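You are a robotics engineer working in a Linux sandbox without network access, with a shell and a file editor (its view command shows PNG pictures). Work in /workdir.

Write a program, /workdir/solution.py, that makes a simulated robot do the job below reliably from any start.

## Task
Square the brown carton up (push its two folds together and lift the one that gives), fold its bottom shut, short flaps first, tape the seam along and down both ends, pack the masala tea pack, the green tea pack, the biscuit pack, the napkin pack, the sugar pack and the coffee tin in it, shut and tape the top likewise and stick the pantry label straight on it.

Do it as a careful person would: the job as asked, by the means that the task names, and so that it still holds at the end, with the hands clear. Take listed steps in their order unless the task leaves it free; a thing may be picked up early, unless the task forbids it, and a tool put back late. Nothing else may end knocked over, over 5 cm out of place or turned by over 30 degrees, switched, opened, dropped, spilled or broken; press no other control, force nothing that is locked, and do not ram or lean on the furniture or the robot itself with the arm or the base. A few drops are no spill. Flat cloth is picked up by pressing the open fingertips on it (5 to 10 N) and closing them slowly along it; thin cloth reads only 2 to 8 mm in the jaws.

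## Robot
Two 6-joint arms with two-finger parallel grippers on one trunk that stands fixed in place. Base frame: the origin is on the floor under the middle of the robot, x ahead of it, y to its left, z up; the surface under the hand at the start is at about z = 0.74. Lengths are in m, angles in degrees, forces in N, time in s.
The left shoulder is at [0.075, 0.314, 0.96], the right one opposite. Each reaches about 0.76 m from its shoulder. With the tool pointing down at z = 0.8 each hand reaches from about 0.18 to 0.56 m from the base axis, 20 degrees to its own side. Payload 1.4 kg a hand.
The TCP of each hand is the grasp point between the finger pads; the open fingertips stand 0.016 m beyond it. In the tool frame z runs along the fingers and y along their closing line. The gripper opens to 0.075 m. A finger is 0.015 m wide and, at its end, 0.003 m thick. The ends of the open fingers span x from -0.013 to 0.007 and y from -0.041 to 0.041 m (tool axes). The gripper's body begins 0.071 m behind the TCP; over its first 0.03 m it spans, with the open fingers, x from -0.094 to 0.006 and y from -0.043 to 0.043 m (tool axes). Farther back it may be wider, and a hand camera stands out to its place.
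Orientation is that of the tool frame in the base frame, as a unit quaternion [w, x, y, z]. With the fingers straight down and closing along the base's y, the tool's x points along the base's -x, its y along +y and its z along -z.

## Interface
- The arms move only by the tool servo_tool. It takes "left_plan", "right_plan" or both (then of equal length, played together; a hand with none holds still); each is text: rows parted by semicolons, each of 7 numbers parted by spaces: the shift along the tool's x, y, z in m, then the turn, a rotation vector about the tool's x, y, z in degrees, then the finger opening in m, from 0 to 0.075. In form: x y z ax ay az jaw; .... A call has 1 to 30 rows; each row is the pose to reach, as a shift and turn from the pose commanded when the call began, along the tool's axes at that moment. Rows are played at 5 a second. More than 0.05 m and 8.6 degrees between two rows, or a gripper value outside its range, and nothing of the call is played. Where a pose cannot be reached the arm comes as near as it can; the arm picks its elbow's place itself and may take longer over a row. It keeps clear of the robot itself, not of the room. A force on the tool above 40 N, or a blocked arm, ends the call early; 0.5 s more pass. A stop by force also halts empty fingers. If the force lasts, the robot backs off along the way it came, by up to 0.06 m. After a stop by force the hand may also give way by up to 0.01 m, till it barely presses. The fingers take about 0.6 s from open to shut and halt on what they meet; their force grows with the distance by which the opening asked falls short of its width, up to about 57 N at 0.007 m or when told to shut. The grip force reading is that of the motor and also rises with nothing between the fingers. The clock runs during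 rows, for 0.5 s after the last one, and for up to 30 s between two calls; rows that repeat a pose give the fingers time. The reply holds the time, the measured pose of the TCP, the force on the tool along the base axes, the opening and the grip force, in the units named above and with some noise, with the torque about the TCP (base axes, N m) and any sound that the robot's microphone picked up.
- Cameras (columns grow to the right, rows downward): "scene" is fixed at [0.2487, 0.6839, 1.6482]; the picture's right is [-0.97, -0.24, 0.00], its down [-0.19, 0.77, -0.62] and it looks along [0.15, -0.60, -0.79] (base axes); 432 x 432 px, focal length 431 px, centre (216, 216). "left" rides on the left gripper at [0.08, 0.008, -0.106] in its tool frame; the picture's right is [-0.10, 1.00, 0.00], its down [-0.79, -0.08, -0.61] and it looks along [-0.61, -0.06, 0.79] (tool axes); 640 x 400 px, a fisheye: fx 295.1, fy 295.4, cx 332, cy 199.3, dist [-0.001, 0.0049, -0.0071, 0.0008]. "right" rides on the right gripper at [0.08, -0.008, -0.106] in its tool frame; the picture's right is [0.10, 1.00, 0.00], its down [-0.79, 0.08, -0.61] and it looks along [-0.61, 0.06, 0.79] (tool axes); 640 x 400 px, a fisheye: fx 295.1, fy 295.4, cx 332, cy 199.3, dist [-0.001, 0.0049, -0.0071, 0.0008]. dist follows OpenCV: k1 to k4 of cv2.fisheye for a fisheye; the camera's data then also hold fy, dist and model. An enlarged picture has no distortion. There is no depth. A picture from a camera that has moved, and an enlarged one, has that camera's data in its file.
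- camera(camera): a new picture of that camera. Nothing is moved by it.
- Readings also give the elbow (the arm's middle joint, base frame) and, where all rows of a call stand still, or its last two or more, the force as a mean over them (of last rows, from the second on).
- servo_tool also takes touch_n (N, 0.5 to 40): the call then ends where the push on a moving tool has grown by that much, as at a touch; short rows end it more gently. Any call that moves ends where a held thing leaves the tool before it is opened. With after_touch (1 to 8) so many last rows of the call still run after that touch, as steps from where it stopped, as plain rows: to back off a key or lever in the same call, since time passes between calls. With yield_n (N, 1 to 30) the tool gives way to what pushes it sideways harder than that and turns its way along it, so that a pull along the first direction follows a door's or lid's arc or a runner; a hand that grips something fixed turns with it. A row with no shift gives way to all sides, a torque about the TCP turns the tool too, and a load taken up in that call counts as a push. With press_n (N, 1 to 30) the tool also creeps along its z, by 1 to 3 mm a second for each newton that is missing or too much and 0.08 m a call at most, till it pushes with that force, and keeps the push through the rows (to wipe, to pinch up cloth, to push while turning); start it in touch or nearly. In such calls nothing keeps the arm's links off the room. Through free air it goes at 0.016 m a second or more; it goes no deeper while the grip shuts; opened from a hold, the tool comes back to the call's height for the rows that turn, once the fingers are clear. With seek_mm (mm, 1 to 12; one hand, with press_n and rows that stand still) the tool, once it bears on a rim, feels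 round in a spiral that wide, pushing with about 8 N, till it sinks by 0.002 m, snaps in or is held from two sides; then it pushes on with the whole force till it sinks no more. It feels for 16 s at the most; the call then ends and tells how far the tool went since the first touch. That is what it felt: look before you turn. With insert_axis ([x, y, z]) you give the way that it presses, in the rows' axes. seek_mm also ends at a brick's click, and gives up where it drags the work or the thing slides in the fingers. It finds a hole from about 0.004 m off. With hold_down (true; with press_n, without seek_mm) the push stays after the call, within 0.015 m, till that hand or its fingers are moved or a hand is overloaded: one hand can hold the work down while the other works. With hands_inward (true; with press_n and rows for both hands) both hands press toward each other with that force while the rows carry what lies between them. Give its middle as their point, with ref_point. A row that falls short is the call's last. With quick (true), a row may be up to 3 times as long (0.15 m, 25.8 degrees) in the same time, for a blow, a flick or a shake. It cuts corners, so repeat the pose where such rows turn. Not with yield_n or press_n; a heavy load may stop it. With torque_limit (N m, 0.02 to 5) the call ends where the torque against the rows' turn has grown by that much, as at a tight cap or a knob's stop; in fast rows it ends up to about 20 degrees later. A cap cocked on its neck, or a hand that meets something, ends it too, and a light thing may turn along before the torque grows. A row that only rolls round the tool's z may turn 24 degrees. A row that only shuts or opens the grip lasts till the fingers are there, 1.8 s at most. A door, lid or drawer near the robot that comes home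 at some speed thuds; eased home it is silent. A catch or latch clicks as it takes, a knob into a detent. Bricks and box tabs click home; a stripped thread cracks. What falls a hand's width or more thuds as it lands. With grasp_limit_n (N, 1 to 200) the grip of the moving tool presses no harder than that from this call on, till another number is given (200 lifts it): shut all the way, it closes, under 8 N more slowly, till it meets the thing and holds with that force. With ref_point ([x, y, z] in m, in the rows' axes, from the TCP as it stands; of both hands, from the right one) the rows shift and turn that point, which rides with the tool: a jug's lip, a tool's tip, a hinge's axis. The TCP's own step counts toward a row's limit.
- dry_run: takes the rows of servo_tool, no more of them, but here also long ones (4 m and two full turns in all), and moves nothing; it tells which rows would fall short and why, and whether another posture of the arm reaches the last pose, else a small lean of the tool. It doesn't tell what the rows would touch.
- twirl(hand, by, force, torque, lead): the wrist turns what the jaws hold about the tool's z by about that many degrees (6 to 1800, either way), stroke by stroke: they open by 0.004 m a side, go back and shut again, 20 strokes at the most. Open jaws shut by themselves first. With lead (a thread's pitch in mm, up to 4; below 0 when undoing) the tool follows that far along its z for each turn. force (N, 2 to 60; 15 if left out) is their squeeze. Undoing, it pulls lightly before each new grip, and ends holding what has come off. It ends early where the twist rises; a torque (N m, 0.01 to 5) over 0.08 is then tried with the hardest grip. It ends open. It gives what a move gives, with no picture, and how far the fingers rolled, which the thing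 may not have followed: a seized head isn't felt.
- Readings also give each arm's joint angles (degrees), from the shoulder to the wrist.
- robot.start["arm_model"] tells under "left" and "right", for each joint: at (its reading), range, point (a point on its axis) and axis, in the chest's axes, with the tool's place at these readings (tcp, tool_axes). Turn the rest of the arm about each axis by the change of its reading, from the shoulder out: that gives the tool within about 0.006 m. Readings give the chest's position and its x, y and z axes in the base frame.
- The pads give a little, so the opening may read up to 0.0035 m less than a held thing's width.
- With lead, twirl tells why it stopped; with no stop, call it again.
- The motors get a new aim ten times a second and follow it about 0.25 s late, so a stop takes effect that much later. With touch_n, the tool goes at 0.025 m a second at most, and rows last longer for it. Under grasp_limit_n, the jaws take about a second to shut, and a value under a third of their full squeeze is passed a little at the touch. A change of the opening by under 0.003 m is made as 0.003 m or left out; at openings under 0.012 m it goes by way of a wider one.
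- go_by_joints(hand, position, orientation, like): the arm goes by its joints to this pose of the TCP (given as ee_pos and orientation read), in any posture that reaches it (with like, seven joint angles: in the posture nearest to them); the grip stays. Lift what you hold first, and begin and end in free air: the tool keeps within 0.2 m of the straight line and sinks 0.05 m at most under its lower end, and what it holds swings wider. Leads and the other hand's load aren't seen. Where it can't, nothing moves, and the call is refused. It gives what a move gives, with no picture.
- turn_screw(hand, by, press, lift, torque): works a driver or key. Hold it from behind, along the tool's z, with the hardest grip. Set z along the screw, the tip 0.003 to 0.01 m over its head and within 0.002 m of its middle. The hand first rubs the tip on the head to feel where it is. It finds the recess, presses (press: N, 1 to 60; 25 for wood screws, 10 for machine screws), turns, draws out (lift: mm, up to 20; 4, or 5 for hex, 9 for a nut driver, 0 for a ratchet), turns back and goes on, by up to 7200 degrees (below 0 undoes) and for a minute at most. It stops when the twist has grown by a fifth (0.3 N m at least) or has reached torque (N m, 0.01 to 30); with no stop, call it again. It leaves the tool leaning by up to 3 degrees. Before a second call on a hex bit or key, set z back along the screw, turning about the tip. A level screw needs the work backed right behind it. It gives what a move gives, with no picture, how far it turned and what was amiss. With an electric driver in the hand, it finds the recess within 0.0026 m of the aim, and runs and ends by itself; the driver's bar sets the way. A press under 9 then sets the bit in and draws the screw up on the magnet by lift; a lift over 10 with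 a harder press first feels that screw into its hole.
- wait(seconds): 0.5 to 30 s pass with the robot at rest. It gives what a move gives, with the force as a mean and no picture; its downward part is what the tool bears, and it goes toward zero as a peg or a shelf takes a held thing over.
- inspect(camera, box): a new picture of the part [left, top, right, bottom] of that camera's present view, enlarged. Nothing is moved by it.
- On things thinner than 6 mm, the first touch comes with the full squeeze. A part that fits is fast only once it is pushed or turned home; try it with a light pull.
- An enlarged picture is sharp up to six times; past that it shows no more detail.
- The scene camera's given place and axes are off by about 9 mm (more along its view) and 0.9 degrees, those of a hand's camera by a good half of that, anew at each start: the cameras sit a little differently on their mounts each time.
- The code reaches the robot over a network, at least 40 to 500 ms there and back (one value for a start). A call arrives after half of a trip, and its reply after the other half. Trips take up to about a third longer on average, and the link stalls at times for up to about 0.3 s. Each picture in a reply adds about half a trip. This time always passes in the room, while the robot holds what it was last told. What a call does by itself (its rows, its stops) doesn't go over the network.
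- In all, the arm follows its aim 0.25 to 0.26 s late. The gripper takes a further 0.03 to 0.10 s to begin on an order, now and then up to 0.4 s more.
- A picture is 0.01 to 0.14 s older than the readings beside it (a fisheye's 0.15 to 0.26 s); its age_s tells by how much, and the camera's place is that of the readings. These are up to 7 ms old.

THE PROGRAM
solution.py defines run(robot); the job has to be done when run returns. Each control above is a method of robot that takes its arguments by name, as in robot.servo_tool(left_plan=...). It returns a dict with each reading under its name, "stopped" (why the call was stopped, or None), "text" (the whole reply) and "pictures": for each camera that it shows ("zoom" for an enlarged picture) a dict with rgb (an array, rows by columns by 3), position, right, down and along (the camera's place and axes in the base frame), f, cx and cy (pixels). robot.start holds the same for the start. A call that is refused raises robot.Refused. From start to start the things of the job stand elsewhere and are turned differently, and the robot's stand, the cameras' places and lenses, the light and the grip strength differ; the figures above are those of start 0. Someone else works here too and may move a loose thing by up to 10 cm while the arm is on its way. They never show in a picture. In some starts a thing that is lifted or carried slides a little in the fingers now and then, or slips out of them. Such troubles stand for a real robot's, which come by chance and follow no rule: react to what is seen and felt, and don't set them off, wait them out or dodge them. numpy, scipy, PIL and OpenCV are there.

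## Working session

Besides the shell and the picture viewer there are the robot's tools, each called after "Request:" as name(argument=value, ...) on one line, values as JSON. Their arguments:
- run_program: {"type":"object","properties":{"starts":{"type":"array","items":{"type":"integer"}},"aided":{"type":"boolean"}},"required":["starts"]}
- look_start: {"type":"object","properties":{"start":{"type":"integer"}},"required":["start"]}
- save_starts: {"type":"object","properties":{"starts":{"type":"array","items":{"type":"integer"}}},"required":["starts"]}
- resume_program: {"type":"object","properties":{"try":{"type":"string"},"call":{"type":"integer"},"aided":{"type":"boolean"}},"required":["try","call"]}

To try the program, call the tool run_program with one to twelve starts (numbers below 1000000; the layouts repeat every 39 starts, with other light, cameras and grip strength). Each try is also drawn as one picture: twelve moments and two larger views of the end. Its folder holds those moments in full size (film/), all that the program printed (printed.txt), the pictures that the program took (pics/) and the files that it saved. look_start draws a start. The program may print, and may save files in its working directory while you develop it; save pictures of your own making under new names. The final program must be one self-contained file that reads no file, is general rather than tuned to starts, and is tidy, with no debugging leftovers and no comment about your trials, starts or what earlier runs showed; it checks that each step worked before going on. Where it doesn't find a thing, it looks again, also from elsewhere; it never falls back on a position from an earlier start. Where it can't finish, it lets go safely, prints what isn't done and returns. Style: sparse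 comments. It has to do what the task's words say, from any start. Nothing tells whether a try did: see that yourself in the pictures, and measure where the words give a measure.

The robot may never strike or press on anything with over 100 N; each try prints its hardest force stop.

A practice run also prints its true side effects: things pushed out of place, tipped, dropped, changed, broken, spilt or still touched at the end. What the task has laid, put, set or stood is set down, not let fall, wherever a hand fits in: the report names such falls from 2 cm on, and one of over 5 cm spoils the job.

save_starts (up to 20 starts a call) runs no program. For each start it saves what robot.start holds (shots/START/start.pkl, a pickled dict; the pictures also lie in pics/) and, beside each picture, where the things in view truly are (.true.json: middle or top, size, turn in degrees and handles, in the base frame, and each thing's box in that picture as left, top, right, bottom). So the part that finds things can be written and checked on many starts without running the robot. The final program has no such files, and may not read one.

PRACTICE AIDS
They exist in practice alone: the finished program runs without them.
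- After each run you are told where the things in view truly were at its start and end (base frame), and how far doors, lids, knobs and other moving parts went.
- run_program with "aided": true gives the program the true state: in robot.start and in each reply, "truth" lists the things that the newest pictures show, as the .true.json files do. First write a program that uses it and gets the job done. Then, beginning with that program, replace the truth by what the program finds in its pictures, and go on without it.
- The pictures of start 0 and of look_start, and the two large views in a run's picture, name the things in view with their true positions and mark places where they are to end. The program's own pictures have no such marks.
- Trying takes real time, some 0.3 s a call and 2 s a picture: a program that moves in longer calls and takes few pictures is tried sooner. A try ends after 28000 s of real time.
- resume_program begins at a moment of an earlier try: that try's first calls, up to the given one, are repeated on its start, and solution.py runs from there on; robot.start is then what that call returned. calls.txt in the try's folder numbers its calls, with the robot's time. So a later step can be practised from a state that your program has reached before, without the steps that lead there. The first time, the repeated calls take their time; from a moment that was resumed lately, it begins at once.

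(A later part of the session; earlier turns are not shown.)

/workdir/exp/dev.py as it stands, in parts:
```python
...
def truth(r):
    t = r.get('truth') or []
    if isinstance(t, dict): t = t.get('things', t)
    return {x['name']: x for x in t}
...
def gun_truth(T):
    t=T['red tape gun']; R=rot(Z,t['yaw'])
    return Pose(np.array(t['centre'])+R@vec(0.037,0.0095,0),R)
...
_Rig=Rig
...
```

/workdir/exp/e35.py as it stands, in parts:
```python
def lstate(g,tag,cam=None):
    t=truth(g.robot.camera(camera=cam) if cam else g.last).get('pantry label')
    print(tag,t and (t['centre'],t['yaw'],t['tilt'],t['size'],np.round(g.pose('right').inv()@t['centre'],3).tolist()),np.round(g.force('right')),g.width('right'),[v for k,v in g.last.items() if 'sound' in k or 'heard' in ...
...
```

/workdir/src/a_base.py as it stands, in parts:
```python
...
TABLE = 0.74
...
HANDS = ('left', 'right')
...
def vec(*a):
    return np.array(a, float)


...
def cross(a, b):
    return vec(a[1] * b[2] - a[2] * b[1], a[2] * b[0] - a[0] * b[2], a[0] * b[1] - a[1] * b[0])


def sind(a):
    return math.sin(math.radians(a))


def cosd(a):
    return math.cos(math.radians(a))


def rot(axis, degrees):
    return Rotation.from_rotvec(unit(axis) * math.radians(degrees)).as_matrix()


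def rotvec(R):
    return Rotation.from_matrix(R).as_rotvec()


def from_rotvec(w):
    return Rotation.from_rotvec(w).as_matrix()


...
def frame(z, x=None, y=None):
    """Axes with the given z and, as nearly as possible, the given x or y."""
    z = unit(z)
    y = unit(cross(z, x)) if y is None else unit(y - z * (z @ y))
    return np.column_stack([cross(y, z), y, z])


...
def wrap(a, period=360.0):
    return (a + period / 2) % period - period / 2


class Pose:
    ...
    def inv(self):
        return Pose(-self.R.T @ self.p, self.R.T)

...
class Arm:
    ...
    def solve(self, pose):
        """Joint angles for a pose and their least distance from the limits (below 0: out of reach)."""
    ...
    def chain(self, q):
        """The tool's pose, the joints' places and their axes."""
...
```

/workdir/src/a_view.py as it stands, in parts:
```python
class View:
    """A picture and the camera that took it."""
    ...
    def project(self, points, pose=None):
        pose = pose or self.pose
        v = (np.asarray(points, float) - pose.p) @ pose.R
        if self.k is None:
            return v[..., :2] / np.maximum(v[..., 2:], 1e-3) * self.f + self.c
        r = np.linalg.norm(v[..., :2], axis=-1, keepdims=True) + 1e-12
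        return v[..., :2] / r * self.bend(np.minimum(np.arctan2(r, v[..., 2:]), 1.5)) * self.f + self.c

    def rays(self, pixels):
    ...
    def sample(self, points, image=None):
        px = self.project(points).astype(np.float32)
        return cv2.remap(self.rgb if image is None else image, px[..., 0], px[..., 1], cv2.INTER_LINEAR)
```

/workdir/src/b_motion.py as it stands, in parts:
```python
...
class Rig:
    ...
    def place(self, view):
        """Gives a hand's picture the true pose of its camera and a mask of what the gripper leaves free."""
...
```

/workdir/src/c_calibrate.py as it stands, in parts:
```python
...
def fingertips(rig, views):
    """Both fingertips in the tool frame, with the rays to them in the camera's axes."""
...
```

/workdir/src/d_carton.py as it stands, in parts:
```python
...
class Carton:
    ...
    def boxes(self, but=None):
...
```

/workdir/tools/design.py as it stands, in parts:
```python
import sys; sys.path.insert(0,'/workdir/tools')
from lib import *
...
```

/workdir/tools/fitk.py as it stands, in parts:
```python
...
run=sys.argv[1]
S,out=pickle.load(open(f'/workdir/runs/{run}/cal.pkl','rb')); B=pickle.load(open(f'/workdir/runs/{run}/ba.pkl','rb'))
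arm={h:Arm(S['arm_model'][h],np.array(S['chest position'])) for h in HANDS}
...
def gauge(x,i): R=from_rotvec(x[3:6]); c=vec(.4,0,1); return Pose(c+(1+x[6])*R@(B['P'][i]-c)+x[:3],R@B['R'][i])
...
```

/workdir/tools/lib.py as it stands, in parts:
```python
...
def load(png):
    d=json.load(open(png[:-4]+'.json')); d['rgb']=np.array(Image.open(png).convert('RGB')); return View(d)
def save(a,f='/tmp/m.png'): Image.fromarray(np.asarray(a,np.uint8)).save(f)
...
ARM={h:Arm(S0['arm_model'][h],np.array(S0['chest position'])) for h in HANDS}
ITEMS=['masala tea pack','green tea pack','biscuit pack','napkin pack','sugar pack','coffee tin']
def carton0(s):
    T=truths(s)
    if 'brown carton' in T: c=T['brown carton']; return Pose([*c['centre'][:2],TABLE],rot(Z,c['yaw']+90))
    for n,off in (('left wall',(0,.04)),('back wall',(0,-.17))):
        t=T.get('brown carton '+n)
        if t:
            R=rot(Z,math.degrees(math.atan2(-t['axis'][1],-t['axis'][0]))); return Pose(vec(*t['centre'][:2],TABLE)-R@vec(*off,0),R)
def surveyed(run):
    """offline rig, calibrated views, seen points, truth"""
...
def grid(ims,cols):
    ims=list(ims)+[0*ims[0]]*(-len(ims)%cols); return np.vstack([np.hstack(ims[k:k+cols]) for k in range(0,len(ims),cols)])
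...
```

View /tmp/m.png

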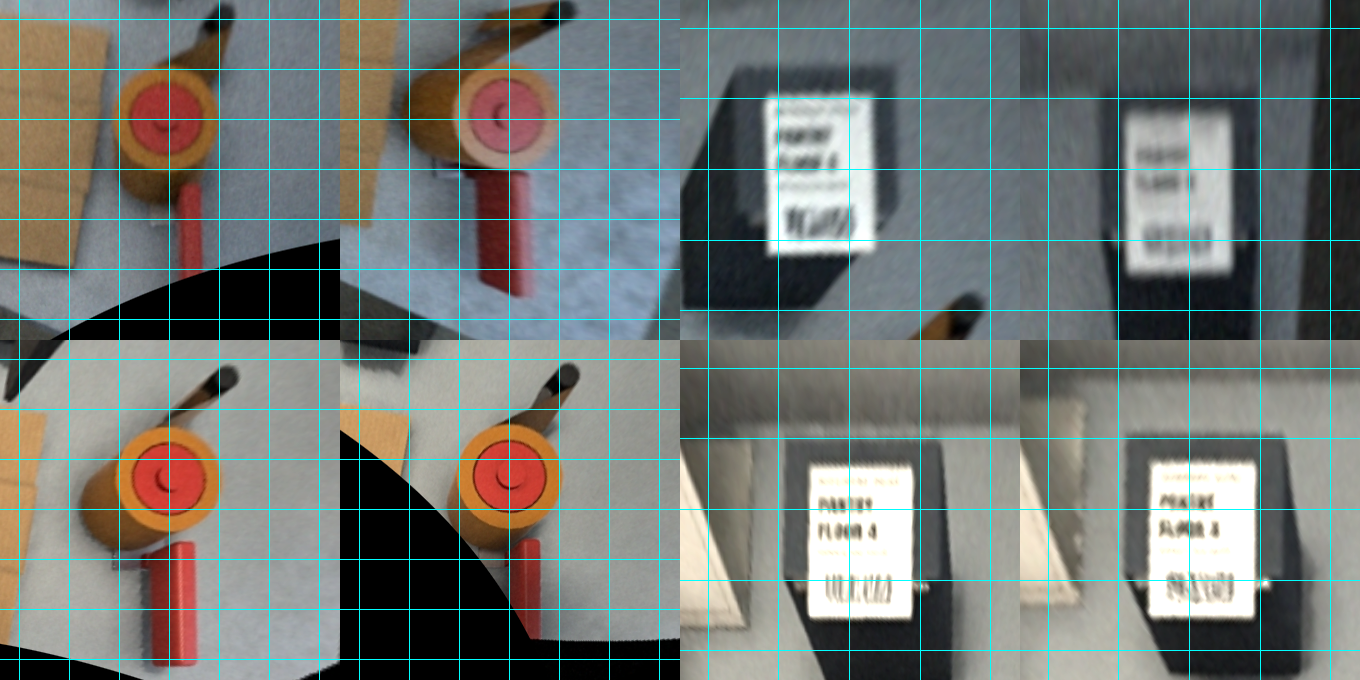

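```bash
cd /workdir && mv src/d_carton.py src/e_carton.py && cat > src/d_vision.py <<'E'


# Colours are (log red/green, log blue/green) against the table's grey: two ends of a range and its width.
TINTS = {'grey': ((0.03, -0.04), (-0.04, 0.06), 0.07), 'card': ((0.2, -0.27), (0.32, -0.47), 0.08),
         'red': ((0.35, -0.14), (1.3, -0.12), 0.17), 'green': ((-0.2, -0.25), (-0.7, -0.55), 0.11),
         'orange': ((0.42, -0.58), (0.58, -1.2), 0.09), 'yellow': ((0.18, -0.62), (0.26, -1.4), 0.08),
         'blue': ((-0.16, 0.22), (-0.6, 0.55), 0.1)}
CORNERS = np.array(list(itertools.product((-1, 1), repeat=3)), float)
TABLETOP = np.stack(np.meshgrid(np.arange(0.14, 0.92, 0.005), np.arange(-0.76, 0.56, 0.005), [0.0], indexing='ij'), -1)[:, :, 0]


def table_colour(views):
    """The median colour of the bare table in these pictures."""
    points = TABLETOP[24:100:2, 50:230:2] + TABLE * Z
    colours = np.vstack([v.sample(points)[v.sample(points, v.free.astype(np.uint8)) > 0] for v in views]).astype(float)
    return np.median(colours[np.ptp(colours, axis=1) < 0.3 * colours.max(1)], axis=0)


class Patch(View):
    """Part of a hand's picture, sorted by colour: round a point without distortion, or on given points."""

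    def __init__(self, view, grey, centre=None, radius=None, size=128, points=None):
        if points is None:
            d = centre - view.pose.p
            R, spread = frame(d, x=view.pose.R[:, 0]), min(radius / math.sqrt(max(d @ d - radius ** 2, 1e-6)), 2.0)
            super().__init__(dict(rgb=view.rgb, position=view.pose.p, along=R[:, 2], right=R[:, 0], f=size / 2 / spread, cx=size / 2, cy=size / 2))
            points = view.pose.p + self.rays(np.stack(np.indices((size, size))[::-1], -1))
        self.rgb = view.sample(points, cv2.GaussianBlur(view.rgb, (0, 0), 0.6))
        self.free = view.sample(points, view.free.astype(np.float32)) > 0.99
        logs = np.log((self.rgb + 6.0) / (grey + 6.0))
        self.tint = logs[..., ::2] - logs[..., 1:2]
        self.light = logs[..., 1]
        self.dark = np.clip((-0.75 - logs.max(2)) / 0.2 + 0.5, 0, 1)
        plain = self.free & (self.like('grey') > 0.5) & (self.dark < 0.5)
        self.light = self.light - (np.clip(np.median(self.light[plain]), -0.3, 0.2) if plain.sum() > 200 else 0)
        self.white = np.clip((self.light - 0.13) / 0.14, 0, 1) * (np.linalg.norm(self.tint, axis=2) < 0.3)
        self.table = self.like('grey') * (1 - self.white) * np.clip((self.light + 0.6) / 0.3, 0, 1)

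    def like(self, *names):
        """For each pixel, from 0 to 1, whether it has one of these colours."""
        total = 0
        for name in names:
            a, b, width = map(np.array, TINTS[name])
            t = np.clip((self.tint - a) @ (b - a) / ((b - a) @ (b - a)), 0, 1)
            total = np.maximum(total, np.clip(1.5 - np.linalg.norm(self.tint - a - t[..., None] * (b - a), axis=2) / width, 0, 1))
        return total

    def cover(self, parts):
        mask = np.zeros(self.free.shape, np.uint8)
        for part in parts:
            cv2.fillConvexPoly(mask, cv2.convexHull(np.clip(self.project(part) * 16, -1e5, 1e5).astype(np.int32)), 1, shift=4)
        return mask


def climb(score, x, step, finest=0.05):
    """Pattern search for the highest score."""
    x, step, best, size = np.array(x, float), np.array(step, float), score(x), 1.0
    random = np.random.default_rng(0)
    while size > finest:
        before = best
        for d in np.vstack([np.eye(len(x)), random.normal(size=(len(x), len(x))) * 0.6]) * step * size:
            for sign in (1, -1):
                moved = False
                while (s := score(x + sign * d)) > best:
                    x, best, moved = x + sign * d, s, True
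                if moved:
                    break
        size *= 0.5 if best <= before + 1e-4 * abs(before) else 0.9
    return x, best


class Fit:
    """Moves a shape of convex parts till it covers the most evidence (+1 for the thing, -1 against it, 0 unknown)."""

    def __init__(self, patches, evidence, shape, starts, step, prior=None):
        maps = [(evidence(p) * p.free).astype(np.float32) for p in patches]
        area = sum(p.cover(shape(starts[0])).sum() for p in patches) + 1.0

        def score(x):
            parts = shape(x)
            return sum(np.vdot(p.cover(parts), m) for p, m in zip(patches, maps)) / area - (prior(x) if prior else 0)

        starts = sorted(starts, key=score, reverse=True)[:3]
        rough = max((climb(score, x, step, 0.4) for x in starts), key=lambda r: r[1])[0]
        self.x = climb(score, rough, np.array(step) / 2, 0.07)[0]
        inside = [p.cover(shape(self.x)) for p in patches]
        ring = [cv2.dilate(c, np.ones((9, 9), np.uint8)) - cv2.dilate(c, np.ones((3, 3), np.uint8)) for c in inside]
        mean = lambda masks: sum(np.vdot(c, m) for c, m in zip(masks, maps)) / (sum(np.vdot(c, np.abs(m)) for c, m in zip(masks, maps)) + 30)
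        self.inside, self.quality = mean(inside), (mean(inside) - mean(ring)) / 2


def flat(x, z):
    return Pose([x[0], x[1], z], rot(Z, x[2]))


def drum(radius, low, high, centre=(0, 0)):
    return np.array([(centre[0] + radius * cosd(a), centre[1] + radius * sind(a), z) for a in range(0, 360, 20) for z in (low, high)])


def block(low, high):
    return (vec(*low) + high) / 2 + CORNERS * (vec(*high) - low) / 2


class Sight:
    """A set of pictures in which things are looked for."""

    def __init__(self, rig, views):
        self.views, self.grey = views, rig.grey
        self.levels = {}

    def worth(self, view, points):
        d = view.pose.p - points
        far = np.linalg.norm(d, axis=-1)
        return view.sample(points, view.free.astype(np.float32)) * np.clip(d[..., 2] / far, 0.05, 1) / np.maximum(far, 0.25)

    def patches(self, centre, radius, size=128, most=4):
        points = centre + 0.5 * radius * CORNERS[None] * (1, 1, 0.3)
        worth = [(w > 0).mean() ** 2 * w.mean() for w in (self.worth(v, points) for v in self.views)]
        chosen = [self.views[k] for k in np.argsort(worth)[::-1][:most] if worth[k] >= 0.2 * max(worth)]
        return [Patch(v, self.grey[v.hand], centre, radius, size) for v in chosen]

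    def plan(self, z, measure):
        """A map of the table at this height with the mean, over the pictures, of what the measure gives."""
        if z not in self.levels:
            points = TABLETOP + z * Z
            self.levels[z] = [(Patch(v, self.grey[v.hand], points=points), self.worth(v, points) ** 2) for v in self.views]
        return sum(measure(p) * w for p, w in self.levels[z]) / (sum(w for _, w in self.levels[z]) + 0.3)


def peaks(plan, width, count=3):
    plan = cv2.GaussianBlur(plan, (0, 0), width / 0.005)
    found = []
    for _ in range(count):
        at = TABLETOP.reshape(-1, 3)[plan.argmax()]
        if found and plan.max() < 0.3 * found[0][1]:
            break
        found.append((at[:2], plan.max()))
        plan = plan * (np.linalg.norm(TABLETOP - at, axis=2) > 3 * width)
    return [at for at, _ in found]


def outside(boxes, margin=0.0):
    """The cells of the table's map that lie in none of these boxes."""
    free = np.ones(TABLETOP.shape[:2], bool)
    for pose, half in boxes:
        free &= (np.abs(((TABLETOP - pose.p) @ pose.R)[..., :2]) > half[:2] + margin).any(2)
    return free


def search(sight, evidence, shape, places, yaws, z, radius, size=128, step=0.01):
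    """The best fit of a shape that rests on the table, from any of these places and turns."""
    fits = [Fit(sight.patches(vec(*at[:2], z), radius, size), evidence, lambda x: [flat(x, z) @ part for part in shape],
                [vec(*at[:2], yaw) for yaw in yaws], (step, step, 10)) for at in places]
    best = max(fits, key=lambda f: f.quality)
    return flat(best.x, z), best.quality


GOODS = {'masala tea pack': ('red', vec(0.085, 0.046, 0.040)), 'green tea pack': ('green', vec(0.085, 0.046, 0.040)),
         'biscuit pack': ('orange', vec(0.090, 0.040, 0.030)), 'coffee tin': ('yellow', vec(0.050, 0.050, 0.041)),
         'sugar pack': ('blue', vec(0.062, 0.042, 0.034)), 'napkin pack': ('blue', vec(0.088, 0.050, 0.026))}
GUN_HEIGHT, LABEL_HEIGHT = TABLE + 0.029, 0.815
GUN = [drum(0.053, -0.024, 0.024), block((-0.19, -0.039, -0.015), (-0.062, -0.015, 0.015))]
SHEET = [block((-0.1355, -0.2965, 0), (0.1355, 0.1265, 0.0075))]
LABEL, FEEDER = block((-0.057, -0.038, 0), (0.057, 0.038, 0)), block((-0.034, -0.059, -0.075), (0.086, 0.059, 0))


def find_good(sight, name, taken=(), near=None):
    colour, size = GOODS[name]
    pale = name != 'coffee tin' and name != 'biscuit pack'
    shape = [drum(size[0] / 2, -size[2] / 2, size[2] / 2) if name == 'coffee tin' else CORNERS * size / 2]
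    plan = sight.plan(TABLE + 0.03, lambda p: p.like(colour))
    if name == 'napkin pack':
        plan = sight.plan(TABLE + 0.03, lambda p: p.white) * np.minimum(cv2.GaussianBlur(plan, (0, 0), 4), 0.05)
    plan = plan * outside(taken, 0.008) * (1 if near is None else np.linalg.norm(TABLETOP[..., :2] - near[:2], axis=2) < 0.14)
    return search(sight, lambda p: np.maximum(p.like(colour), pale * p.white) - p.table - p.like('card') * (0.3 if colour == 'red' else 1),
                  shape, peaks(plan, 0.015), range(0, 180, 20), TABLE + size[2] / 2, 0.085, 96, 0.008)


def find_gun(sight, taken=()):
    ring = cv2.GaussianBlur(sight.plan(TABLE + 0.05, lambda p: p.like('orange')), (0, 0), 7)
    plan = sight.plan(TABLE + 0.05, lambda p: p.like('red')) * ring * outside(taken) * (TABLETOP[..., 1] < -0.1)
    return search(sight, lambda p: p.like('red', 'orange') - p.table - p.like('card'), GUN, peaks(plan, 0.025, 2),
                  range(0, 360, 10), GUN_HEIGHT, 0.22, 192)


def find_sheet(sight):
    centre = peaks(sight.plan(TABLE + 0.005, lambda p: p.like('card')), 0.08, 1)[0]
    pose, quality = search(sight, lambda p: 2 * p.like('card') - 1 + p.dark, [SHEET[0] + 0.085 * Y], [centre], range(-80, 91, 10), TABLE, 0.3, 256)
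    return pose @ Pose(0.085 * Y), quality


def find_label(sight, near=None):
    if near is None:
        dark = cv2.GaussianBlur(sight.plan(LABEL_HEIGHT, lambda p: p.dark), (0, 0), 9)
        plan = sight.plan(LABEL_HEIGHT, lambda p: p.white) * dark * (TABLETOP[..., 0] > 0.4) * (TABLETOP[..., 1] < 0)
    places = peaks(plan, 0.025, 2) if near is None else [near]
    return search(sight, lambda p: 2 * np.clip(p.light / 0.3 + 0.5, 0, 1) - 1, [LABEL], places, range(-80, 91, 10), LABEL_HEIGHT, 0.085, 128, 0.008)
E
cat > /tmp/a.py <<'E'
import sys,time; sys.path.insert(0,'/workdir/tools')
from lib import *
yaw=lambda P: math.degrees(math.atan2(P.R[1,0],P.R[0,0]))
for run in sys.argv[1:]:
    s=int(run.split('start')[1]); g,views,pts,T=surveyed(run); g.grey={h:table_colour([v for v in views if v.hand==h]) for h in HANDS}
    t0=time.time(); S=Sight(g,views); out=[]
    def rep(n,r,P,per=180): out.append(f"{n[:5]} {np.round((r[0].p-P.p)[:2]*1000).astype(int).tolist()} {wrap(yaw(r[0])-yaw(P),per):.1f} q{r[1]:.2f}")
    r=find_sheet(S); rep('sheet',r,carton0(s)); taken=[(r[0]@Pose(-.085*Y),vec(.1355,.21,0))]
    r=find_gun(S,taken); rep('gun',r,gun_truth(T),360); taken.append((r[0]@Pose([-.037,-.0095,0]),vec(.155,.063,0)))
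    r=find_label(S); t=T['pantry label']; rep('label',r,Pose(t['centre'],rot(Z,t['yaw']+90))); taken.append((r[0],vec(.09,.07,0)))
    for n in GOODS:
        r=find_good(S,n,taken); rep(n,r,Pose(T[n]['centre'],rot(Z,T[n]['yaw'])),180 if 'tin' not in n else .01); taken.append((r[0],GOODS[n][1]/2))
    print(s,round(time.time()-t0,1),' | '.join(out))
E
cp /tmp/a.py tools/vtest.py; python3 tools/vtest.py 074_start{0,1,2,3}
```

```text
0 2.7 sheet [-1, 5] 2.3 q0.93 | gun [9, 10] 0.5 q0.88 | label [-11, 9] 0.2 q0.76 | masal [-3, 4] 1.5 q0.94 | green [-9, 7] 2.6 q0.89 | biscu [-8, 10] -1.4 q0.72 | coffe [-7, 7] 0.0 q0.90 | sugar [-3, 11] -4.0 q0.81 | napki [253, -303] 39.4 q0.70
1 2.7 sheet [-9, -3] 0.5 q0.94 | gun [-11, -1] 0.6 q0.86 | label [-27, 4] -0.3 q0.89 | masal [-9, -3] -0.7 q0.92 | green [-11, -3] 1.9 q0.87 | biscu [-14, -5] -2.4 q0.77 | coffe [-15, -5] 0.0 q0.95 | sugar [-15, -4] -1.7 q0.85 | napki [-6, -6] -1.0 q0.62
2 2.8 sheet [-10, -1] 1.0 q0.94 | gun [-8, 5] 0.1 q0.88 | label [-19, -5] 1.8 q0.63 | masal [-3, -3] -1.8 q0.89 | green [-6, -1] 0.4 q0.91 | biscu [-16, 3] -4.3 q0.89 | coffe [-10, -5] 0.0 q0.87 | sugar [-4, -2] -1.4 q0.87 | napki [-15, -1] 3.3 q0.70
3 2.7 sheet [-3, 7] 1.0 q0.94 | gun [2, 6] -0.3 q0.89 | label [-8, 11] 2.1 q0.83 | masal [-10, 6] 0.6 q0.93 | green [-11, 0] 2.2 q0.94 | biscu [-6, 5] 0.8 q0.81 | coffe [-8, 5] 0.0 q0.94 | sugar [-8, 2] 1.7 q0.87 | napki [1, -2] 5.8 q0.65
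```

```bash
cd /workdir && cat > tools/anchor.py <<'E'
import sys; sys.path.insert(0,'/workdir/tools')
from lib import *
run=sys.argv[1]; s=int(run.split('start')[1])
S,out=pickle.load(open(f'/workdir/runs/{run}/cal.pkl','rb')); B=pickle.load(open(f'/workdir/runs/{run}/ba.pkl','rb'))
T={}
for o in out: T.update(truth(o[1]))
class Rb: start=S
g=_Rig(Rb); views=[]
for i,o in enumerate(out[:-1]):
    v=View(o[2]); v.hand,v.jaw,v.read=o[0],.04,v.pose@g.given[o[0]].inv(); g.place(v); v.pose=Pose(B['P'][i],B['R'][i]); v.free=cv2.erode(v.free.astype(np.uint8),np.ones((25,25),np.uint8))>0; views.append(v)
g.grey={h:table_colour([v for v in views if v.hand==h]) for h in HANDS}; Si=Sight(g,views)
A,Bt=[],[]
t=T['pantry label']
things=[(Pose(T[n]['centre'],rot(Z,T[n]['yaw'])),[drum(z[0]/2,-z[2]/2,z[2]/2) if 'tin' in n else CORNERS*z/2],lambda p,c=c,n=n:np.maximum(p.like(c),p.white*('tin' not in n and 'bis' not in n))-p.table-p.like('card'),.085) for n,(c,z) in GOODS.items()]
things+=[(Pose(t['centre'],rot(Z,t['yaw']+90)),[LABEL],lambda p: 2*np.clip(p.light/0.3+0.3,0,1)-1,.085),(carton0(s),SHEET,lambda p:2*p.like('card')-1+p.dark,.35),(gun_truth(T),GUN,lambda p:p.like('red','orange')-p.table-p.like('card'),.22)]
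for P,shape,ev,r in things:
    f=Fit(Si.patches(P.p,r,192,14),ev,lambda x:[Pose(P.p+x[:3],rot(Z,x[3])@P.R)@q for q in shape],[np.zeros(4)],(.005,.005,.005,3))
    print(P.p,f.x[:3]*1000,round(f.x[3],1),round(f.quality,2)); A.append(P.p+f.x[:3]); Bt.append(P.p)
A,Bt=np.array(A),np.array(Bt); c=vec(.4,0,1)
r=least_squares(lambda x:(c+(1+x[6])*(A-c)@from_rotvec(x[3:6]).T+x[:3]-Bt).ravel()/.002,np.zeros(7),loss='soft_l1'); print(r.x,r.fun.reshape(-1,3).T*2)
pickle.dump(r.x,open(f'/workdir/runs/{run}/gauge.pkl','wb'))
E
python3 tools/anchor.py 073_start3; python3 tools/anchor.py 073_start26
```

```text
Traceback (most recent call last):
  File "/workdir/tools/anchor.py", line 8, in <module>
    g=_Rig(Rb); views=[]
      ^^^^
NameError: name '_Rig' is not defined. Did you mean: 'Rig'?
Traceback (most recent call last):
  File "/workdir/tools/anchor.py", line 8, in <module>
    g=_Rig(Rb); views=[]
      ^^^^
NameError: name '_Rig' is not defined. Did you mean: 'Rig'?
```

```bash
cd /workdir && echo 'BaseRig=_Rig' >> tools/lib.py && sed -i 's/g=_Rig(Rb)/g=BaseRig(Rb)/' tools/anchor.py && python3 tools/anchor.py 073_start3; python3 tools/anchor.py 073_start26
```

```text
[0.52 0.28 0.76] [ 0.9   -4.661  1.751] -0.4 0.98
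[0.282 0.382 0.76 ] [-0.975 -3.364  4.097] 1.4 0.92
[ 0.581 -0.032  0.755] [ 3.368 -9.114 -1.355] -0.3 0.88
[0.544 0.103 0.76 ] [ 1.438 -6.898  1.72 ] 14.2 0.98
[0.286 0.231 0.757] [-1.133 -4.927  2.499] -0.5 0.93
[0.407 0.249 0.753] [ 0.031 -4.366 -2.23 ] 0.9 0.71
[ 0.687 -0.228  0.815] [ -0.442 -10.226   3.635] -0.2 0.92
[ 0.328 -0.017  0.74 ] [-2.465 -8.957  2.54 ] 0.3 0.96
[ 0.479 -0.369  0.769] [ -2.829 -11.407   1.789] -0.2 0.9
[ 0.     0.007 -0.005  0.001 -0.004  0.004 -0.01 ] [[-0.354 -0.251  2.906  0.732  0.248  0.116 -1.309 -0.315 -0.738]
 [ 0.501 -0.323 -0.44   0.2   -0.312  0.609  0.868 -1.582  0.236]
 [ 0.294  1.796 -2.701  0.238  0.16  -4.016  1.877  0.36  -0.353]]
[0.293 0.08  0.76 ] [ 4.007 -7.743  0.832] -0.6 0.95
[0.352 0.306 0.76 ] [ 4.273 -7.845 -1.335] 0.2 0.92
[0.395 0.134 0.755] [ 3.475 -7.953 -7.46 ] 0.9 0.86
[0.288 0.172 0.76 ] [ 3.282 -8.041 -2.147] 7.3 0.96
[ 0.606 -0.123  0.757] [ 3.658 -8.963 -7.119] -0.9 0.85
[0.507 0.179 0.753] [  3.566  -8.726 -11.865] -0.3 0.72
[ 0.734 -0.294  0.815] [ 4.698 -7.914 -9.138] 0.4 0.91
[ 0.424 -0.087  0.74 ] [  5.872 -14.17   -6.796] -0.3 0.95
[ 0.547 -0.551  0.769] [ 1.444 -2.233  1.886] 6.0 0.83
[-0.012  0.004  0.003  0.018 -0.035  0.002  0.002] [[-0.169 -0.366 -0.274 -1.036  0.711  0.035  0.341  3.261 -1.195]
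 [ 0.119  0.498  0.43  -0.005 -0.568  0.062 -0.519 -5.788  5.058]
 [ 1.527  5.544 -2.204  0.     0.968 -1.838  0.5   -4.544  0.213]]
```

```bash
cd /workdir && cat > tools/fitk2.py <<'E'
import sys; sys.path.insert(0,'/workdir/tools')
from lib import *
np.set_printoptions(precision=2)
run=sys.argv[1]
S,out=pickle.load(open(f'/workdir/runs/{run}/cal.pkl','rb')); B=pickle.load(open(f'/workdir/runs/{run}/ba.pkl','rb'))
class Rb: start=S
g=BaseRig(Rb); arm=g.arm; M=g.given; H=B['H']; N=len(H)
G0=pickle.load(open(f'/workdir/runs/{run}/gauge.pkl','rb'))
if run.endswith('26'): G0[3:5]=(0.012,-0.022)
T0=[Pose(B['P0'][i],B['R0'][i])@M[H[i]].inv() for i in range(N)]
Q=np.array([arm[H[i]].solve(T0[i])[0] for i in range(N)])
def torque(h,q):
    pose,pts,ax=arm[h].chain(q)
    masses=[((pts[1]+pts[2])/2,1.2,1),((pts[2]+pts[3])/2,1.0,2),(pts[3]*.3+.7*pts[4],.4,3),(pose@vec(-.035,0,-.11),.7,5)]
    return np.array([sum(m*9.81*cross(c-pts[j],-Z)@ax[j] for c,m,k in masses if k>=j) for j in range(6)])
TQ=np.array([torque(H[i],Q[i]) for i in range(N)])
tips={}
for h in HANDS:
    vs=[]
    for o in out[:-1]:
        if o[0]==h: v=View(o[2]); v.hand,v.jaw=h,.04; vs.append(v)
    tips[h]=fingertips(g,vs)
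def gauge(x,i): R=from_rotvec(x[3:6]); c=vec(.4,0,1); return Pose(c+(1+x[6])*R@(B['P'][i]-c)+x[:3],R@B['R'][i])
def mount(x,h): k=7+6*(h=='right'); return M[h]@Pose(x[k:k+3],from_rotvec(x[k+3:k+6]))
def model(x,i):
    h=H[i]; k=19+6*(h=='right'); q=Q[i]+x[k:k+6]+x[31:37]*TQ[i]+x[37:43]*np.tanh(TQ[i]/0.05)
    j=43+6*(h=='right'); b=arm[h].base; R=from_rotvec(x[j+3:j+6])
    return Pose(b-R@b+x[j:j+3],R)@arm[h].chain(q)[0]@mount(x,h)
def err(x):
    return np.array([np.r_[(a.p-b.p)*1000,np.degrees(rotvec(a.R@b.R.T))] for a,b in ((gauge(x,i),model(x,i)) for i in range(N))])
for name,gs,bs in (('free',100,1e-4),('anch',1,1e-4),('base',1,1)):
    def res(x): return np.r_[(err(x)/[1,1,1,.12,.12,.12]).ravel(),x[7:19]/np.tile([.004]*3+[.007]*3,2),x[19:37]/2,x[37:43]/vec(.01,.01,.01,.3,.3,.3),(x[:7]-G0)/vec(.001,.001,.0015,.005,.005,.002,.003)/gs,x[43:]/np.tile([.005]*3+[.01]*3,2)/bs,
        np.concatenate([np.cross(mount(x,h).inv()@t,r)/.0005 for h in HANDS for t,r in tips[h]])]
    x=least_squares(res,np.zeros(55),x_scale='jac').x
    print(name,'rms',err(x).std(0),'dg',(x[:3]-G0[:3])*1000,np.degrees(x[3:6]-G0[3:6]),round(x[6]-G0[6],4))
    print('  mount',x[7:10]*1000,np.degrees(x[10:13]),x[13:16]*1000,np.degrees(x[16:19])); print('  off',x[19:25],x[25:31],'sag',x[31:37],'lash',x[40:43])
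    if bs==1: print('  base',x[43:46]*1000,np.degrees(x[46:49]),x[49:52]*1000,np.degrees(x[52:55]))
E
python3 tools/fitk2.py 073_start3; python3 tools/fitk2.py 073_start26
```

```text
free rms [0.71 0.83 0.96 0.13 0.1  0.13] dg [ 0.35  4.54 -4.63] [0.1  1.03 1.19] 0.0002
  mount [0.47 0.44 3.12] [-0.22 -0.09  0.15] [9.25 1.45 8.97] [ 0.44 -0.35  0.16]
  off [-1.59  0.08  0.55  0.58 -1.19  0.93] [ 0.73 -0.08  0.12 -1.96 -1.65 -2.34] sag [-0.    0.05  0.11  0.26  0.87  0.5 ] lash [0.02 0.06 0.12]
anch rms [0.72 0.92 1.11 0.12 0.1  0.13] dg [ 0.44  1.83 -3.64] [0.11 0.98 0.86] 0.0008
  mount [0.45 0.25 3.55] [-0.22 -0.07  0.15] [9.29 1.69 8.06] [ 0.44 -0.33  0.14]
  off [-1.28  0.27  0.11  0.88 -1.18  0.88] [ 0.45 -0.37  0.53 -2.03 -1.6  -2.29] sag [-0.    0.05  0.08  0.27  0.77  0.53] lash [0.02 0.06 0.11]
base rms [0.56 0.81 0.83 0.08 0.09 0.12] dg [ 0.06 -0.15 -0.09] [0.09 0.29 0.05] 0.0019
  mount [0.54 0.53 2.76] [-0.21 -0.15  0.2 ] [9.24 1.06 9.71] [ 0.42 -0.25 -0.  ]
  off [-0.37  0.31  0.27  0.88 -1.31  1.11] [-0.35 -0.08 -0.07 -2.11 -1.53 -2.19] sag [-0.    0.04  0.1   0.22  0.61  0.27] lash [0.04 0.07 0.11]
  base [ 5.9   3.09 -1.46] [ 0.04 -0.99  0.03] [-7.42  0.59  2.46] [-0.18 -0.28 -0.03]
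free rms [0.86 0.95 0.97 0.11 0.08 0.13] dg [14.29  7.2  -7.51] [0.06 0.45 1.  ] 0.001
  mount [ 0.36  1.53 -6.75] [-0.27 -0.35  0.04] [4.32 1.17 3.15] [0.05 0.26 0.41]
  off [-1.21  0.31  0.37 -1.95 -0.21  1.05] [ 0.92  0.03  0.35 -4.64 -0.58  0.1 ] sag [-0.    0.05  0.08  0.29  0.64  0.68] lash [0.05 0.1  0.1 ]
anch rms [0.98 1.03 1.16 0.11 0.08 0.13] dg [12.9   4.23 -5.86] [0.05 0.43 0.66] 0.002
  mount [ 0.38  1.56 -6.89] [-0.27 -0.41  0.11] [4.28 1.68 1.58] [0.05 0.33 0.36]
  off [-0.82  0.27  0.11 -1.58 -0.19  1.18] [ 0.7  -0.49  0.97 -4.67 -0.5   0.26] sag [-0.    0.06  0.05  0.28  0.65  0.64] lash [0.04 0.1  0.1 ]
base rms [0.62 0.8  0.84 0.11 0.07 0.12] dg [ 1.14  0.14 -0.79] [ 0.05 -0.01  0.02] 0.0047
  mount [ 0.4   1.4  -7.11] [-0.27 -0.45  0.15] [4.29 0.75 4.1 ] [0.05 0.43 0.18]
  off [-0.14  0.59 -0.08 -1.66 -0.24  1.3 ] [ 0.01  0.56 -0.16 -4.63 -0.51  0.41] sag [-0.    0.04  0.07  0.28  0.69  0.47] lash [0.05 0.09 0.09]
  base [-8.53  0.74  2.99] [ 0.04 -0.53  0.01] [-19.94  -4.16   5.75] [ 0.01 -0.37  0.  ]
```

```bash
cd /workdir && cat > /tmp/a.py <<'E'
import sys,time; sys.path.insert(0,'/workdir/tools')
from lib import *
ims=[]
for s in range(4):
    g,views,pts,T=surveyed(f'074_start{s}'); g.grey={h:table_colour([v for v in views if v.hand==h]) for h in HANDS}
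    t0=time.time()
    G=np.stack(np.meshgrid(np.arange(.2,.8,.003),np.arange(-.7,.48,.003),[0.],indexing='ij'),-1)[:,:,0]; Si=Sight(g,views)
    zs=np.arange(-.024,.0241,.003); A=np.zeros((len(zs),)+G.shape[:2]); Bq=A.copy()
    for v in views:
        p=Patch(v,g.grey[v.hand],points=G+TABLE*Z); m=cv2.erode(((p.like('grey')>.5)&(p.white<.5)&(p.light>-.5)&p.free).astype(np.uint8),np.ones((9,9),np.uint8))*np.minimum(Si.worth(v,G+TABLE*Z),2)
        L=np.log(v.rgb.mean(2,dtype=np.float32)+6)
        for k,z in enumerate(zs):
            r=v.sample(G+(TABLE+z)*Z,L); r=np.clip(cv2.GaussianBlur(r,(0,0),.8)-cv2.GaussianBlur(r,(0,0),2.5),-.012,.012)*m; A[k]+=r; Bq[k]+=r*r
    sc=A*A-Bq; sc=np.array([cv2.GaussianBlur(x,(0,0),8) for x in sc]); best=zs[sc.argmax(0)]; conf=sc.max(0)-np.median(sc,0)
    im=cv2.applyColorMap(np.uint8((best+.024)/.048*255),cv2.COLORMAP_JET)[...,::-1]*np.clip(conf/np.percentile(conf,80),0,1)[...,None]; ims.append(im[::-1,::-1])
    from scipy.ndimage import map_coordinates
    ii,jj=np.indices(G.shape[:2])[:,::6,::6]; c=G[::6,::6]-(.45,-.1,0)
    x,b=climb(lambda x:map_coordinates(sc,[(x[0]+x[1]*c[...,0]+x[2]*c[...,1]+.024)/.003,ii,jj],order=1).sum(),np.zeros(3),(.005,.02,.01),.02); print(s,x*1000,b,time.time()-t0)
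save(grid(ims,2))
E
python3 /tmp/a.py
```

```text
0 [ 4.749  3.965 17.866] 0.36399154392523525 2.6369612216949463
1 [ 1.637 21.98  -7.223] 0.7244745832752855 2.441713571548462
2 [  6.272 -30.289 -11.553] 0.7107244501961427 2.512481689453125
3 [ 4.127  0.856 -3.292] 0.8241247007991209 2.4964544773101807
```

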